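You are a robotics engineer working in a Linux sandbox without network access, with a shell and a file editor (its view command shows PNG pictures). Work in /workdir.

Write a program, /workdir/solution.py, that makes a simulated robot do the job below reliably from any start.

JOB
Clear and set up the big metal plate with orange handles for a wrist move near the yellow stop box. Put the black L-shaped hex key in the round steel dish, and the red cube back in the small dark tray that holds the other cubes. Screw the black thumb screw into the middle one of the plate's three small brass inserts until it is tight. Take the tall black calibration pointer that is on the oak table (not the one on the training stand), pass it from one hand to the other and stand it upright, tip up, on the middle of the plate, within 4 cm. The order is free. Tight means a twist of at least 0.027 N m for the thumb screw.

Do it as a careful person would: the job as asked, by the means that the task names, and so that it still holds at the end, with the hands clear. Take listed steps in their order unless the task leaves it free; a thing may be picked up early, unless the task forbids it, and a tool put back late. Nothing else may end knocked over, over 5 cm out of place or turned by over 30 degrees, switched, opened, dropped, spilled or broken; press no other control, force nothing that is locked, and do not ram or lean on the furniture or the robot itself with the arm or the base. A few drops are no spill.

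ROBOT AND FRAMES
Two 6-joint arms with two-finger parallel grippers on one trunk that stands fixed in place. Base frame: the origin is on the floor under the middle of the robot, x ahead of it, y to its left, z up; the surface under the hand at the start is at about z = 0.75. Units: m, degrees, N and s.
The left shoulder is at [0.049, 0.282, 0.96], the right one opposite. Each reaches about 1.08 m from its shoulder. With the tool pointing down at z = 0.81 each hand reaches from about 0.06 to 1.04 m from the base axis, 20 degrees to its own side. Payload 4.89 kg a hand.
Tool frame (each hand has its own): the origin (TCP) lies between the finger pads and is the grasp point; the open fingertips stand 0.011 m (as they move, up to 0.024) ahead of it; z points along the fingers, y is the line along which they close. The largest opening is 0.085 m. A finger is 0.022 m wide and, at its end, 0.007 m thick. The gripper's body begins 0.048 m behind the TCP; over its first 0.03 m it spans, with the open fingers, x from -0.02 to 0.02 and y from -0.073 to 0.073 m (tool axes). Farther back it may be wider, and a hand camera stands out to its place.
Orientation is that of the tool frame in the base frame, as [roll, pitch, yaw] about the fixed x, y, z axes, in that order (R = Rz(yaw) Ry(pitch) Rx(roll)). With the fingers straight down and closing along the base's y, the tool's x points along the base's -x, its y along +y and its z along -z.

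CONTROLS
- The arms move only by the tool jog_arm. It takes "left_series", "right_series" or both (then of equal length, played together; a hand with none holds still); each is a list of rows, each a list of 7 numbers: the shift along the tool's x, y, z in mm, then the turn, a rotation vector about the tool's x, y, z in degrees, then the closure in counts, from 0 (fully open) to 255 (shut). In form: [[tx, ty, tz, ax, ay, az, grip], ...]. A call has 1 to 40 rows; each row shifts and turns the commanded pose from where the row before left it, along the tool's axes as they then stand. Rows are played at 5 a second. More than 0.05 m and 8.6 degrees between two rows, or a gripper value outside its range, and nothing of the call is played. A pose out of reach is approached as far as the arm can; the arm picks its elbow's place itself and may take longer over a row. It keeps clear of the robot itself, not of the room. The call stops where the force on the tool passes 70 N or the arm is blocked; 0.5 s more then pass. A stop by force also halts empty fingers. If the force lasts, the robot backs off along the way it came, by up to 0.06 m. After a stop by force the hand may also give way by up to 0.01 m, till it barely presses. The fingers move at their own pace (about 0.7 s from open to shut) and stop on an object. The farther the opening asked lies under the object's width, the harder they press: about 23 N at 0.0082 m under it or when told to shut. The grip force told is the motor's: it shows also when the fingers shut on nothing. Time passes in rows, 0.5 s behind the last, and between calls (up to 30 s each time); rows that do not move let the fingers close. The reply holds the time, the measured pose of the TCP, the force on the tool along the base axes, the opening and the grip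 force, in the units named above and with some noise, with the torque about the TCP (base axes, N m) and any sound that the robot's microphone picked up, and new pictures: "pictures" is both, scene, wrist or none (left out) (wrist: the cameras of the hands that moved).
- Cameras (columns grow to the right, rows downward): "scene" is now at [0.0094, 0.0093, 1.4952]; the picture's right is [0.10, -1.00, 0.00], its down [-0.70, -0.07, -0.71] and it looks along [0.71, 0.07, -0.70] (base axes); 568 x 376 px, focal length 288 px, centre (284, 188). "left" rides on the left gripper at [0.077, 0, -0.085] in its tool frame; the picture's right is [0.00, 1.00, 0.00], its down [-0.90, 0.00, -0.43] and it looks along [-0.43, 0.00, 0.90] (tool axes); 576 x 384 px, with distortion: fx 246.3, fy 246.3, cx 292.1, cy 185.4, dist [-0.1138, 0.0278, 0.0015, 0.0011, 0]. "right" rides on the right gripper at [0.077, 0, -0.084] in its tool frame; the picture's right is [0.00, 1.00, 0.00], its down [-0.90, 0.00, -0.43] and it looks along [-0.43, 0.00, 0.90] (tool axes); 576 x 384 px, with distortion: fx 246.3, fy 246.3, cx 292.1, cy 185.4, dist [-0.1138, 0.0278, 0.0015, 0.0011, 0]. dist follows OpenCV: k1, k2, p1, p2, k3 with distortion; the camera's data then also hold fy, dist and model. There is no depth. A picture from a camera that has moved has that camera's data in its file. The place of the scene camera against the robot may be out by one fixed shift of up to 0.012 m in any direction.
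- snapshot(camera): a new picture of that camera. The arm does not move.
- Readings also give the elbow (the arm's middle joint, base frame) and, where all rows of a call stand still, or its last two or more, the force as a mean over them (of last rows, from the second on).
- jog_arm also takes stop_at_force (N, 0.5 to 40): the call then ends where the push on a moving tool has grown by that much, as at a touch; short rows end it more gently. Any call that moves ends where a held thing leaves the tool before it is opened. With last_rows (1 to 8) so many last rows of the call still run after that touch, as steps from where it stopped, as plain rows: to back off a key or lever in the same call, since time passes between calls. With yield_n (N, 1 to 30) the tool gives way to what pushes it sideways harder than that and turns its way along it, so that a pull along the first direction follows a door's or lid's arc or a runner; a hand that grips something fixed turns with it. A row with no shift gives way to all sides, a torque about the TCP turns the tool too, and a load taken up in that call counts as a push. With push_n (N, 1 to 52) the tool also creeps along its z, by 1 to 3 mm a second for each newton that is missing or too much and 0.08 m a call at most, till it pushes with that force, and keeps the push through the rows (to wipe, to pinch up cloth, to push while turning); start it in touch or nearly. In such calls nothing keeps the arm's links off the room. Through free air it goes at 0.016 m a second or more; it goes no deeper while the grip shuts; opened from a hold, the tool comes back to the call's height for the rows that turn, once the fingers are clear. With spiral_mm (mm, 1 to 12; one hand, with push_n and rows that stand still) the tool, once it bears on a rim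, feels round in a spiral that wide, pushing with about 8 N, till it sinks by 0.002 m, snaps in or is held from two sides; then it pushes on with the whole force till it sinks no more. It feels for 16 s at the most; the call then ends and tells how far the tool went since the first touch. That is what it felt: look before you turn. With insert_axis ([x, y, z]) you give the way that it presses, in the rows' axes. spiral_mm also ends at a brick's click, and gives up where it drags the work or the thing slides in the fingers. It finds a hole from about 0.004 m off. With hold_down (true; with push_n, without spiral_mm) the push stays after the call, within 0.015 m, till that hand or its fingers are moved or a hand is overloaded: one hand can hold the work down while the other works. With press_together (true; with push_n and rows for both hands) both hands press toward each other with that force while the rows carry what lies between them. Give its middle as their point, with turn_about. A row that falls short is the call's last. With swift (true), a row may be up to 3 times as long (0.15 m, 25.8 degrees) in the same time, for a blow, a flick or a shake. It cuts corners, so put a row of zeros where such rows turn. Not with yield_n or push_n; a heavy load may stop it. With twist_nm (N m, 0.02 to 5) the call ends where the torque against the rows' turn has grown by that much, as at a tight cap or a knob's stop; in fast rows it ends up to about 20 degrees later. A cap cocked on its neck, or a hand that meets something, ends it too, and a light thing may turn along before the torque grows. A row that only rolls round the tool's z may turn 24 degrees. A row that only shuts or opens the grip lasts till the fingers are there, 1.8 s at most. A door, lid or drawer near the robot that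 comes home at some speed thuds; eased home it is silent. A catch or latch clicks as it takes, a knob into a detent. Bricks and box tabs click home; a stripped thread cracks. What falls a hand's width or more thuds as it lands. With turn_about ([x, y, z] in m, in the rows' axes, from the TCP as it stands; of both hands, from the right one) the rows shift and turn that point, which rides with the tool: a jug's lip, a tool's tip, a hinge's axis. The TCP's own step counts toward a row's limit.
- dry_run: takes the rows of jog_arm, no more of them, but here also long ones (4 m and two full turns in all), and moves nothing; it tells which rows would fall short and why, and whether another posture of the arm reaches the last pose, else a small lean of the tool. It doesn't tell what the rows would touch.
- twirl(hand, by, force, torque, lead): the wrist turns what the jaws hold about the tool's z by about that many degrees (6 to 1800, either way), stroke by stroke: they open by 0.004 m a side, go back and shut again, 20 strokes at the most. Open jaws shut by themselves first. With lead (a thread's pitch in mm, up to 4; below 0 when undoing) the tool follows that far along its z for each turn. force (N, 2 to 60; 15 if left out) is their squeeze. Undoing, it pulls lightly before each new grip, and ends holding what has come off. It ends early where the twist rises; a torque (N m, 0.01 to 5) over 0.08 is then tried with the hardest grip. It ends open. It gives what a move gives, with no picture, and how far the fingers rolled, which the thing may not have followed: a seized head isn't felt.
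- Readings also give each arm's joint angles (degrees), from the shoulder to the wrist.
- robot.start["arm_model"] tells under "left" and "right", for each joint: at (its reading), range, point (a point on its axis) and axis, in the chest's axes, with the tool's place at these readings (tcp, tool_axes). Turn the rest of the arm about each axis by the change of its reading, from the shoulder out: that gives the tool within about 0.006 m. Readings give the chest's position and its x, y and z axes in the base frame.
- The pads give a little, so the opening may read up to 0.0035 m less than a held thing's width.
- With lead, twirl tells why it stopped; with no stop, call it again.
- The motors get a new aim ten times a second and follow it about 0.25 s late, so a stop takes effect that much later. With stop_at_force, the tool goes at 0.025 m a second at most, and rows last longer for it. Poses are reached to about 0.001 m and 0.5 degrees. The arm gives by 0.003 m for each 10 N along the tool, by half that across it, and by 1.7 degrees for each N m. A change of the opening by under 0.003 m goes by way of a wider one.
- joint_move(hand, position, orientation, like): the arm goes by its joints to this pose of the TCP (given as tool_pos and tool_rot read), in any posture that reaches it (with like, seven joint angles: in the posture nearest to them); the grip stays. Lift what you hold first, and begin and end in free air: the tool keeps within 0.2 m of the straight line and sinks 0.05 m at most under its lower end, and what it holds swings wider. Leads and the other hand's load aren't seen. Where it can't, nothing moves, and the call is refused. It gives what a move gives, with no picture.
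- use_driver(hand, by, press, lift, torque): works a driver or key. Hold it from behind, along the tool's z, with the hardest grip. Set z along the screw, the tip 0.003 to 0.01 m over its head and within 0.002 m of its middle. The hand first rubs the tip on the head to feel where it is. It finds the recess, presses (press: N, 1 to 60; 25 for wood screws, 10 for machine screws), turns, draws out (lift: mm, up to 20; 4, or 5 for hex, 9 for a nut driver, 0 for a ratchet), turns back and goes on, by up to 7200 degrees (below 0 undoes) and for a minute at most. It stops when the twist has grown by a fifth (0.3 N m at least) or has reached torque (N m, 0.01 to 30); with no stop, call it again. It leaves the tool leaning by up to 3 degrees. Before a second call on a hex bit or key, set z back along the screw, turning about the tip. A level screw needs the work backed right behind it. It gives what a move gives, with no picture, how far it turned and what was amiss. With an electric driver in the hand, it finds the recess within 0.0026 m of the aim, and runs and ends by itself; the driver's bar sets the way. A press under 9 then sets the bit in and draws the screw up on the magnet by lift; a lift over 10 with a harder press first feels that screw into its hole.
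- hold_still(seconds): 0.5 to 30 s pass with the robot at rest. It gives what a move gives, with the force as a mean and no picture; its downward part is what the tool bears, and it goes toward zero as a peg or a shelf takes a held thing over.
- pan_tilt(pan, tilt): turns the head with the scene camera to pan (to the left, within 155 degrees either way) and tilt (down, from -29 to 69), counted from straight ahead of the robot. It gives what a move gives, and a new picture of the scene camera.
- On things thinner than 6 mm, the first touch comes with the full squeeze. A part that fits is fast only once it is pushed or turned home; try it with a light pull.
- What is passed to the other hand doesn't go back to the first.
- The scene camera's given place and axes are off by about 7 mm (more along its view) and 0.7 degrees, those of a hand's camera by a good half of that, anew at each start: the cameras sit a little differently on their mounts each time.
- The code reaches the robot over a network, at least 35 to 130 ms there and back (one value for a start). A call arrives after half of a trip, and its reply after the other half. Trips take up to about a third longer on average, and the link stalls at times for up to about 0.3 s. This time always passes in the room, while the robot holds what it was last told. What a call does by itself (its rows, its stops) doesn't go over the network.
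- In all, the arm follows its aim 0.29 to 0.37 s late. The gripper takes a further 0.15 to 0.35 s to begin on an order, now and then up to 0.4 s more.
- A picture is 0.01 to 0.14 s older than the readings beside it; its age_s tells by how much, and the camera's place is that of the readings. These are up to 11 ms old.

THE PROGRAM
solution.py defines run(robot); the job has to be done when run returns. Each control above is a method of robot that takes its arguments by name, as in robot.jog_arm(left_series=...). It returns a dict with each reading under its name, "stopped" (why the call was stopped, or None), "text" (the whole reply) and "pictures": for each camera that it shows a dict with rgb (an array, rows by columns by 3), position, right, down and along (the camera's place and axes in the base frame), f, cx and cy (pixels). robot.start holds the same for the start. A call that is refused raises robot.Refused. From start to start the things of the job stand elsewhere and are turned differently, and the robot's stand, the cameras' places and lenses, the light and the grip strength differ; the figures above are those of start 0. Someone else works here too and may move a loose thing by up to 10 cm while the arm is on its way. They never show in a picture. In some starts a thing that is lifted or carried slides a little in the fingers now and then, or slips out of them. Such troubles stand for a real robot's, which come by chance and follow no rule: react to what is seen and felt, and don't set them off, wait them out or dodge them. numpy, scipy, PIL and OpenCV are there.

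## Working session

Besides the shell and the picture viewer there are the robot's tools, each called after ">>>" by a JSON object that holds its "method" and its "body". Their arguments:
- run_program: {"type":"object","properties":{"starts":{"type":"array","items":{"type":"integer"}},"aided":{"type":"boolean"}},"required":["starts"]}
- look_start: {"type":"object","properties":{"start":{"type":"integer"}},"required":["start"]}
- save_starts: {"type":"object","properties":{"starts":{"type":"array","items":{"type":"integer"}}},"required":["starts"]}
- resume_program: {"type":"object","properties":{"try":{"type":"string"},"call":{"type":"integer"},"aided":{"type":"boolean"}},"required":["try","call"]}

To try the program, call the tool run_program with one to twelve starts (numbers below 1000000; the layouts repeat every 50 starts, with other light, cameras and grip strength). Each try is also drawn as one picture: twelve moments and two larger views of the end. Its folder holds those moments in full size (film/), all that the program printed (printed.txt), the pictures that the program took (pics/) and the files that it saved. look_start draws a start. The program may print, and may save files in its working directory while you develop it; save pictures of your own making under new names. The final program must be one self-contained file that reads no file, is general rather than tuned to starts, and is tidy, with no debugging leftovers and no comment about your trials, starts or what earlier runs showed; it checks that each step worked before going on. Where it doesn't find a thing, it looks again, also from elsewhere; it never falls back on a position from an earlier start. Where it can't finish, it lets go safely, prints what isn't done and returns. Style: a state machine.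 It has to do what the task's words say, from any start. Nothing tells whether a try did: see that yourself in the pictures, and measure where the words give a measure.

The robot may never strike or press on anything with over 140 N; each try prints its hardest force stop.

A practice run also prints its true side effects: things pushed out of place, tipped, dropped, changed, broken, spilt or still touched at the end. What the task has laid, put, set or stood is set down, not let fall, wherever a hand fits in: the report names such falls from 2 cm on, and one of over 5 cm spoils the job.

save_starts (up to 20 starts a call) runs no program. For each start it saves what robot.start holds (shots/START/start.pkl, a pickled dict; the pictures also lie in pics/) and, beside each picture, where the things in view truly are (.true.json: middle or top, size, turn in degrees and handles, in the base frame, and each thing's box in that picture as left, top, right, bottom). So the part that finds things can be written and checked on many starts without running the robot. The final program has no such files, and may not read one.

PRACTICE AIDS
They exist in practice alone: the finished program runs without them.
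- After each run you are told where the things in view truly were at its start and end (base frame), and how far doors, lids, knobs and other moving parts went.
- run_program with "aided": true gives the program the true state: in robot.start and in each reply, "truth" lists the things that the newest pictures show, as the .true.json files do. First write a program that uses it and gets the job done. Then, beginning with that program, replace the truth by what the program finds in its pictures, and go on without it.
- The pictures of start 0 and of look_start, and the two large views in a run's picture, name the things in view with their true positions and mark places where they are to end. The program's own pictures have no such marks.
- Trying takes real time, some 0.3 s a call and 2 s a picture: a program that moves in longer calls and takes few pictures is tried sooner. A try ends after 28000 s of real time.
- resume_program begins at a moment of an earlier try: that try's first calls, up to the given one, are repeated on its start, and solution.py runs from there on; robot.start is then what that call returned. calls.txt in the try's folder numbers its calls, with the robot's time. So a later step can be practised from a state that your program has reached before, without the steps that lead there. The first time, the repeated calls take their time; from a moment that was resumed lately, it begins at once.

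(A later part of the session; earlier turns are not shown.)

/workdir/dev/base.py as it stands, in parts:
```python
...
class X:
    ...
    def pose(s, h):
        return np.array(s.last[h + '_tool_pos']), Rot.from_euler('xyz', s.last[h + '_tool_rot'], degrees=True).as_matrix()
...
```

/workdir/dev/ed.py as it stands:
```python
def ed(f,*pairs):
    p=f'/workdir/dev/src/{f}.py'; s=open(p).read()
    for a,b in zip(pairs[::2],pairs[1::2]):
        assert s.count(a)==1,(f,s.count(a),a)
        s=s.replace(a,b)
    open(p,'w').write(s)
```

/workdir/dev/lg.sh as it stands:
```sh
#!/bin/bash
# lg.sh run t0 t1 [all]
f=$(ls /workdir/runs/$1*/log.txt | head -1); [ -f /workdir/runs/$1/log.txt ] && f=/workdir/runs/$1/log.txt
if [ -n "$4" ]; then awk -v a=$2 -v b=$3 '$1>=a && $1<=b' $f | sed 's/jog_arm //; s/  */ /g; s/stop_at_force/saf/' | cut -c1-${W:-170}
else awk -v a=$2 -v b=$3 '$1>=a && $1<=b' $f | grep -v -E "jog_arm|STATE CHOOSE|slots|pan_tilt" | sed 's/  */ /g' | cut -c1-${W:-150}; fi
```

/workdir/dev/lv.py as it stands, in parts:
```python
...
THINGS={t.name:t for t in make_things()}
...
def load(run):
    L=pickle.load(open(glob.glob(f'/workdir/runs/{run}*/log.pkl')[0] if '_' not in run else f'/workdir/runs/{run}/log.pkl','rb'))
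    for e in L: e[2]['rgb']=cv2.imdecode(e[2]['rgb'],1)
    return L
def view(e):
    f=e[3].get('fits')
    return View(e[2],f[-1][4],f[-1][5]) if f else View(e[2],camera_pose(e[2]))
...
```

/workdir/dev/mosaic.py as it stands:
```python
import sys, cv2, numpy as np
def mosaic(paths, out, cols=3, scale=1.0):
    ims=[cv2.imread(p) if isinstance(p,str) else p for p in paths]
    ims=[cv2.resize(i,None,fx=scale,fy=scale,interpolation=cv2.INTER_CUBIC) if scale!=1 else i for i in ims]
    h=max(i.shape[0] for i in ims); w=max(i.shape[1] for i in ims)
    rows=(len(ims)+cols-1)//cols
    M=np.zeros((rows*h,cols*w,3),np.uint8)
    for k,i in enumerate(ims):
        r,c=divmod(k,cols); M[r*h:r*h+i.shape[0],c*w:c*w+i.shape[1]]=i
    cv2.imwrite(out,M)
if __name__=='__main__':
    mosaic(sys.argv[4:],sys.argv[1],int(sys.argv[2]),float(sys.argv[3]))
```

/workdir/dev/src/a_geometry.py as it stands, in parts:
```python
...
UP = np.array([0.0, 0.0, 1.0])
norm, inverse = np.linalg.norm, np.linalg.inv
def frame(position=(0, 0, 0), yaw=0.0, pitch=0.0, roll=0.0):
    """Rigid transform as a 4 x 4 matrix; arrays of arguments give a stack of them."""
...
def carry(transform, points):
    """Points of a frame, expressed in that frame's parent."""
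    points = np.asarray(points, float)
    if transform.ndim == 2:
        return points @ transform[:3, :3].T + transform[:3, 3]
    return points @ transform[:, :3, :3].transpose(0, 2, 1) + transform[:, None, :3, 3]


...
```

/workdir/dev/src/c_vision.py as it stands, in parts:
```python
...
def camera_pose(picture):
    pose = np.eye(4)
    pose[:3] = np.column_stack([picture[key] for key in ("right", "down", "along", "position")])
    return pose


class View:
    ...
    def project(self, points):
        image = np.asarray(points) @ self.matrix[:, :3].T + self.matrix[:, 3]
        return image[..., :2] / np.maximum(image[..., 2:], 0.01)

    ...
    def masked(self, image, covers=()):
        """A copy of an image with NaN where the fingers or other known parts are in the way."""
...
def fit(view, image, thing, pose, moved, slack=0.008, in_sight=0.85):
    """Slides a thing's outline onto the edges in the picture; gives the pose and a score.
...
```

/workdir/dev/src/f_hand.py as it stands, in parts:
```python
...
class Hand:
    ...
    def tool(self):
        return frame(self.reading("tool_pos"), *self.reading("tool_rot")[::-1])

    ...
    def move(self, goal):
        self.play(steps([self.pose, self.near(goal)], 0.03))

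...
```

View /workdir/dev/m.png

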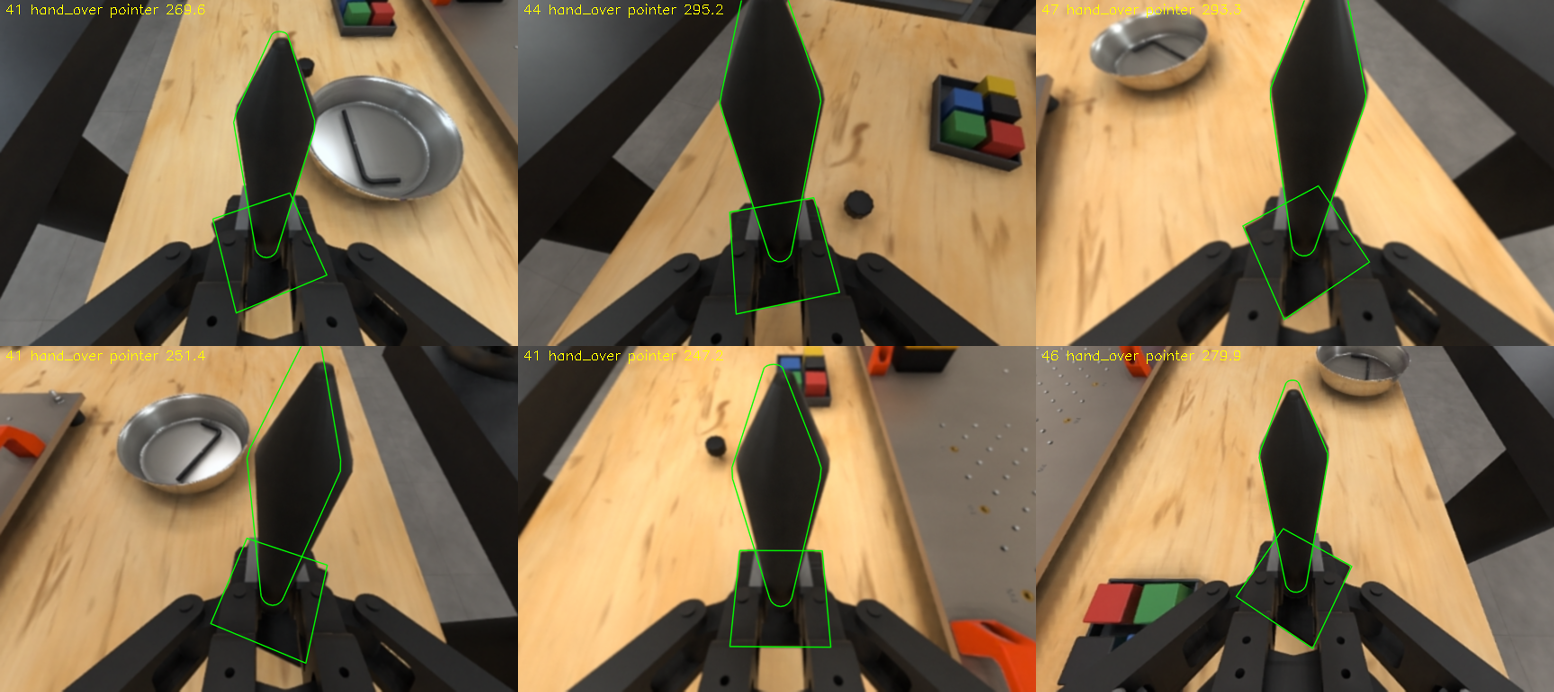

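```bash
cd /workdir/dev; cat > t3.py <<'EOF'
from lv import *
np.set_printoptions(precision=3,suppress=True,linewidth=170)
M=[]
for f in sorted(glob.glob('/workdir/shots/*/start.pkl')):
    s=pickle.load(open(f,'rb'))
    for h in('left','right'):
        m=inverse(frame(s[h+'_tool_pos'],*s[h+'_tool_rot'][::-1]))@camera_pose(s['pictures'][h]); M.append([*m[:3,3]*1000,*m[:3,2],s['pictures'][h]['f']])
M=np.array(M); print(M.min(0),M.max(0),sep='\n')
P=THINGS['pointer']
for k in range(6):
    L=load(f'012_start{k}')
    for i,e in enumerate(L):
        if e[0].startswith('hand_over'):
            v=view(e); h=e[1]; tool=frame(e[3][h+'_tool_pos'],*e[3][h+'_tool_rot'][::-1]); pose=e[3]['fits'][-1][2]
            true=np.array([t['centre'] for t in e[3]['truth'] if t['name']=='calibration pointer'][0])
            def slid(pose,c): return frame(c[0]*pose[:3,2])@tool@frame([0,c[1],0],pitch=c[2])@inverse(tool)@pose
            im=v.masked(v.tints['dark'])
            F=[fit(v,im,P,frame(-s/1000*UP)@pose,slid,0.008,0.3) for s in np.arange(-20,25,5)]
            p,sc=max(F,key=lambda x:x[1]); print(k,np.array([f[1] for f in F]).round(2),(carry(p,[0,0,.0685])-true)*1000,p[:3,2],'tip-cam',norm(carry(p,[0,0,.137])-v.pose[:3,3]).round(3))
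EOF
python3 t3.py
```

```text
[ 75.2    -1.153 -84.8    -0.432  -0.002   0.902 246.3  ]
[ 78.2     1.653 -83.933  -0.429   0.002   0.903 246.3  ]
0 [0.75 0.3  0.37 0.74 0.74 0.74 0.61 0.41 0.41] [ 0.633 -1.711  2.289] [0.007 0.023 1.   ] tip-cam 0.031
1 [0.13 0.81 0.29 0.83 0.83 0.81 0.64 0.37 0.36] [ 0.522 -0.333  2.871] [-0.005  0.007  1.   ] tip-cam 0.025
2 [0.23 0.89 0.89 0.89 0.89 0.88 0.54 0.42 0.42] [-0.522 -0.632  1.006] [-0.003 -0.004  1.   ] tip-cam 0.028
3 [0.12 0.17 0.17 0.71 0.7  0.49 0.67 0.35 0.34] [-1.471 -0.44   1.285] [0.003 0.019 1.   ] tip-cam 0.026
4 [0.32 0.44 0.44 0.82 0.82 0.82 0.62 0.4  0.38] [ 1.332 -0.423  0.687] [0.001 0.004 1.   ] tip-cam 0.026
5 [0.44 0.45 0.46 0.84 0.83 0.83 0.83 0.51 0.46] [-0.295  0.852  0.936] [ 0.    -0.001  1.   ] tip-cam 0.039
```

```bash
cd /workdir; W=140 dev/lg.sh 012_start5 255 282 all | tail -22; cd dev; python3 - <<'EOF'
from lv import *
np.set_printoptions(precision=3,suppress=True,linewidth=170)
for k in range(6):
    L=load(f'012_start{k}')
    for i,e in enumerate(L):
        if e[0].startswith('hand_over'):
            h=e[1]; tool=frame(e[3][h+'_tool_pos'],*e[3][h+'_tool_rot'][::-1]); print(k,h,(inverse(tool)@camera_pose(e[2]))[:3,2:].T.ravel(),(inverse(tool)@view(e).pose)[:3,2:].T.ravel(),e[2]['f'],tool[:3,2])
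EOF
```

```text
 255.8 track pointer OK 0.94 at [0.5201 0.1876 0.8185] yaw -4 upright err [ 0.1 -0.4 0.5] cpu 0.0
 257.3 l 4 [ 0.5051 0.2199 0.8142 -243.664 -55.1002] w 0.0405 F [0.5, 0.4, -0.1] 
 258.4 l 2 [ 0.5041 0.22 0.8152 -243.664 -55.1002] w 0.0405 F [-0.2, 0.7, 0.2] 
 259.4 l 2 [ 0.503 0.2209 0.8163 -243.664 -55.1002] w 0.0405 F [-0.1, 0.4, 0.1] 
 260.5 l 2 [ 0.5029 0.2209 0.8153 -243.664 -55.1002] w 0.0405 F [0.1, 0.4, -0.4] 
 261.4 l 1 [ 0.5029 0.221 0.8153 -243.664 -55.1002] w 0.0405 F [0.7, -0.3, 0.1] pic#44 
 261.4 track pointer OK 0.90 at [0.5196 0.1882 0.8185] yaw -4 upright err [-0.4 0.2 0.5] cpu 0.0
 264.7 l 13 {'saf': 3} [ 0.5199 0.1884 0.7905 -243.664 -55.1002] w 0.0405 F [0.6, 0.0, 0.8] 
 265.6 l 1 [ 0.5199 0.1885 0.7905 -243.664 -55.1002] w 0.0405 F [0.4, 0.0, 0.5] pic#45 
 265.6 track pointer OK 0.82 at [0.5194 0.189 0.8185] yaw -4 upright err [-0.6 1. 0.5] cpu 0.0
 266.8 l 2 [ 0.5199 0.1885 0.7905 -243.664 -55.1002] w 0.0405 F [-0.2, 0.4, 0.2] 
 268.0 l 2 [ 0.5189 0.1894 0.7896 -243.664 -55.1002] w 0.0405 F [-0.4, -0.6, -0.4] 
 269.2 l 1 [ 0.519 0.1894 0.7896 -243.664 -55.1002] w 0.0178 F [-0.7, 0.0, 0.5] 
 271.0 l 1 [ 0.519 0.1894 0.7896 -243.664 -55.1002] w 0.0143 F [-1.2, 0.1, 0.5] 
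 272.2 l 1 [ 0.519 0.1894 0.7896 -243.664 -55.1002] w 0.0143 F [-0.2, 0.1, -0.2] 
 273.7 l 4 [ 0.5189 0.1894 0.8056 -243.664 -55.1002] w 0.0143 F [-1.0, -1.4, -0.5] 
 275.0 l 3 [ 0.519 0.1884 0.8456 -243.646 -55.1004] w 0.0143 F [0.1, 0.3, -0.3] 
 275.0 STATE HAND_OVER pointer
 277.9 l 10 [ 0.4798 0.2384 0.8599 -269.964 -55.1002] w 0.0143 F [-0.1, 1.3, 0.1] 
 279.0 l 2 [ 0.4798 0.2406 0.8598 -269.964 -55.1002] w 0.0143 F [0.1, 0.3, -0.1] 
 279.9 l 1 [ 0.4798 0.2406 0.8598 -269.964 -55.1002] w 0.0143 F [-0.4, -0.1, -1.0] pic#46 
 279.9 inspect pointer 0.83 held_at [-0.0004 0.0006 0.0384] axis [ 0. -0.001 1. ] at [0.4798 0.2399 0.8899] yaw -30 upright err [-0.2 0.9 0.
0 right [-0.431  0.     0.903  0.076 -0.    -0.085] [-0.438 -0.003  0.899  0.072 -0.002 -0.083] 246.3 [-0.006  0.818 -0.575]
1 right [-0.429  0.001  0.903  0.077 -0.001 -0.084] [-0.43  -0.003  0.903  0.074  0.002 -0.08 ] 246.3 [-0.282  0.768 -0.575]
2 left [-0.43   0.001  0.903  0.077 -0.001 -0.085] [-0.428 -0.002  0.904  0.072 -0.003 -0.083] 246.3 [-0.281 -0.768 -0.575]
3 left [-0.432 -0.002  0.902  0.077 -0.001 -0.084] [-0.429 -0.002  0.903  0.074 -0.005 -0.082] 246.3 [-0.003 -0.82  -0.572]
4 right [-0.43  -0.001  0.903  0.077  0.001 -0.084] [-0.433  0.001  0.902  0.076  0.001 -0.082] 246.3 [-0.007  0.816 -0.578]
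5 left [-0.431  0.001  0.903  0.077  0.    -0.084] [-0.433  0.006  0.901  0.078  0.001 -0.094] 246.3 [-0.001 -0.82  -0.572]
```

```bash
cd /workdir/dev; python3 - <<'EOF'
from ed import ed
ed('c_vision',
'''def fit(view, image, thing, pose, moved, slack=0.008, in_sight=0.85):
    """Slides a thing's outline onto the edges in the picture; gives the pose and a score.

    `moved(pose, change)` applies two shifts and a turn: the freedom that the thing has.
    The score suffers where less than the share `in_sight` of the outline can be seen.
    """
''','''def twisted(pose, twist):
    """A pose shifted by the first three numbers (mm) and turned by the other three (degrees)."""
    result = frame(pose[:3, 3] + twist[:3] / 1000)
    result[:3, :3] = Rotation.from_rotvec(twist[3:], degrees=True).as_matrix() @ pose[:3, :3]
    return result


def fit(view, image, thing, pose, freedoms, slack=0.008, in_sight=0.85):
    """Slides a thing's outline onto the edges in the picture; gives the pose and a score.

    `freedoms` are the twists by which the thing can move. The score suffers where less than the
    share `in_sight` of the outline can be seen.
    """
''',
'''        units = np.diag([0.001, 0.001, 1.0])
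        slopes = np.column_stack([((view.project(carry(moved(pose, unit), own)) - before) * normals)
                                  .sum(axis=1) for unit in units])
        change = np.zeros(3)
''','''        moved = np.array([view.project(carry(twisted(pose, twist), own)) for twist in freedoms])
        slopes = ((moved - before) * normals).sum(axis=2).T
        change = np.zeros(len(freedoms))
''',
'0.03 * np.eye(3)','0.03 * np.eye(len(freedoms))',
'pose = moved(pose, units @ change)','pose = twisted(pose, change @ freedoms)',
'''def slid_on_ground(pose, change):
    return frame(pose[:3, 3] + [change[0], change[1], 0], change[2]) @ frame(-pose[:3, 3]) @ pose


''','',
'''def camera_pose(picture):''','''FREE = np.eye(6)
ON_GROUND = FREE[[0, 1, 5]]


def camera_pose(picture):''')
ed('d_scene','thing, guess, slid_on_ground)','thing, guess, ON_GROUND)','thing.pose, slid_on_ground,','thing.pose, ON_GROUND,')
EOF
cat > t3.py <<'EOF'
from lv import *
np.set_printoptions(precision=3,suppress=True,linewidth=170)
P=THINGS['pointer']
for k in range(6):
    L=load(f'012_start{k}')
    for i,e in enumerate(L):
        if e[0].startswith('hand_over'):
            v=view(e); h=e[1]; tool=frame(e[3][h+'_tool_pos'],*e[3][h+'_tool_rot'][::-1]); pose=e[3]['fits'][-1][2]
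            true=np.array([t['centre'] for t in e[3]['truth'] if t['name']=='calibration pointer'][0])
            im=v.masked(v.tints['dark'])
            F=[fit(v,im,P,frame(-s/1000*UP)@pose,FREE,0.008,0.3) for s in np.arange(-20,25,5)]
            p,sc=max(F,key=lambda x:x[1]); print(k,np.array([f[1] for f in F]).round(2),(carry(p,[0,0,.0685])-true)*1000,p[:3,2],carry(inverse(p),tool[:3,3]))
EOF
python3 t3.py
```

```text
0 [0.29 0.36 0.62 0.75 0.77 0.76 0.65 0.42 0.41] [ 0.661 -0.727  1.956] [0.007 0.009 1.   ] [-0.     0.     0.046]
1 [0.12 0.29 0.28 0.82 0.82 0.82 0.64 0.39 0.37] [ 0.57  -0.35   2.921] [-0.006  0.007  1.   ] [-0.    -0.     0.037]
2 [0.16 0.3  0.35 0.89 0.88 0.88 0.55 0.42 0.43] [-0.49  -0.723  1.009] [-0.004 -0.004  1.   ] [ 0.    -0.     0.039]
3 [0.17 0.26 0.27 0.75 0.78 0.63 0.59 0.4  0.38] [-0.941  0.521  1.151] [-0.007  0.001  1.   ] [-0.001  0.002  0.039]
4 [0.25 0.43 0.43 0.87 0.86 0.84 0.61 0.38 0.38] [-0.124 -0.416  0.751] [0.029 0.005 1.   ] [0.    0.001 0.039]
5 [0.44 0.45 0.46 0.84 0.83 0.83 0.83 0.52 0.48] [-0.086  0.79   1.014] [-0.004  0.001  1.   ] [-0.001  0.001  0.038]
```

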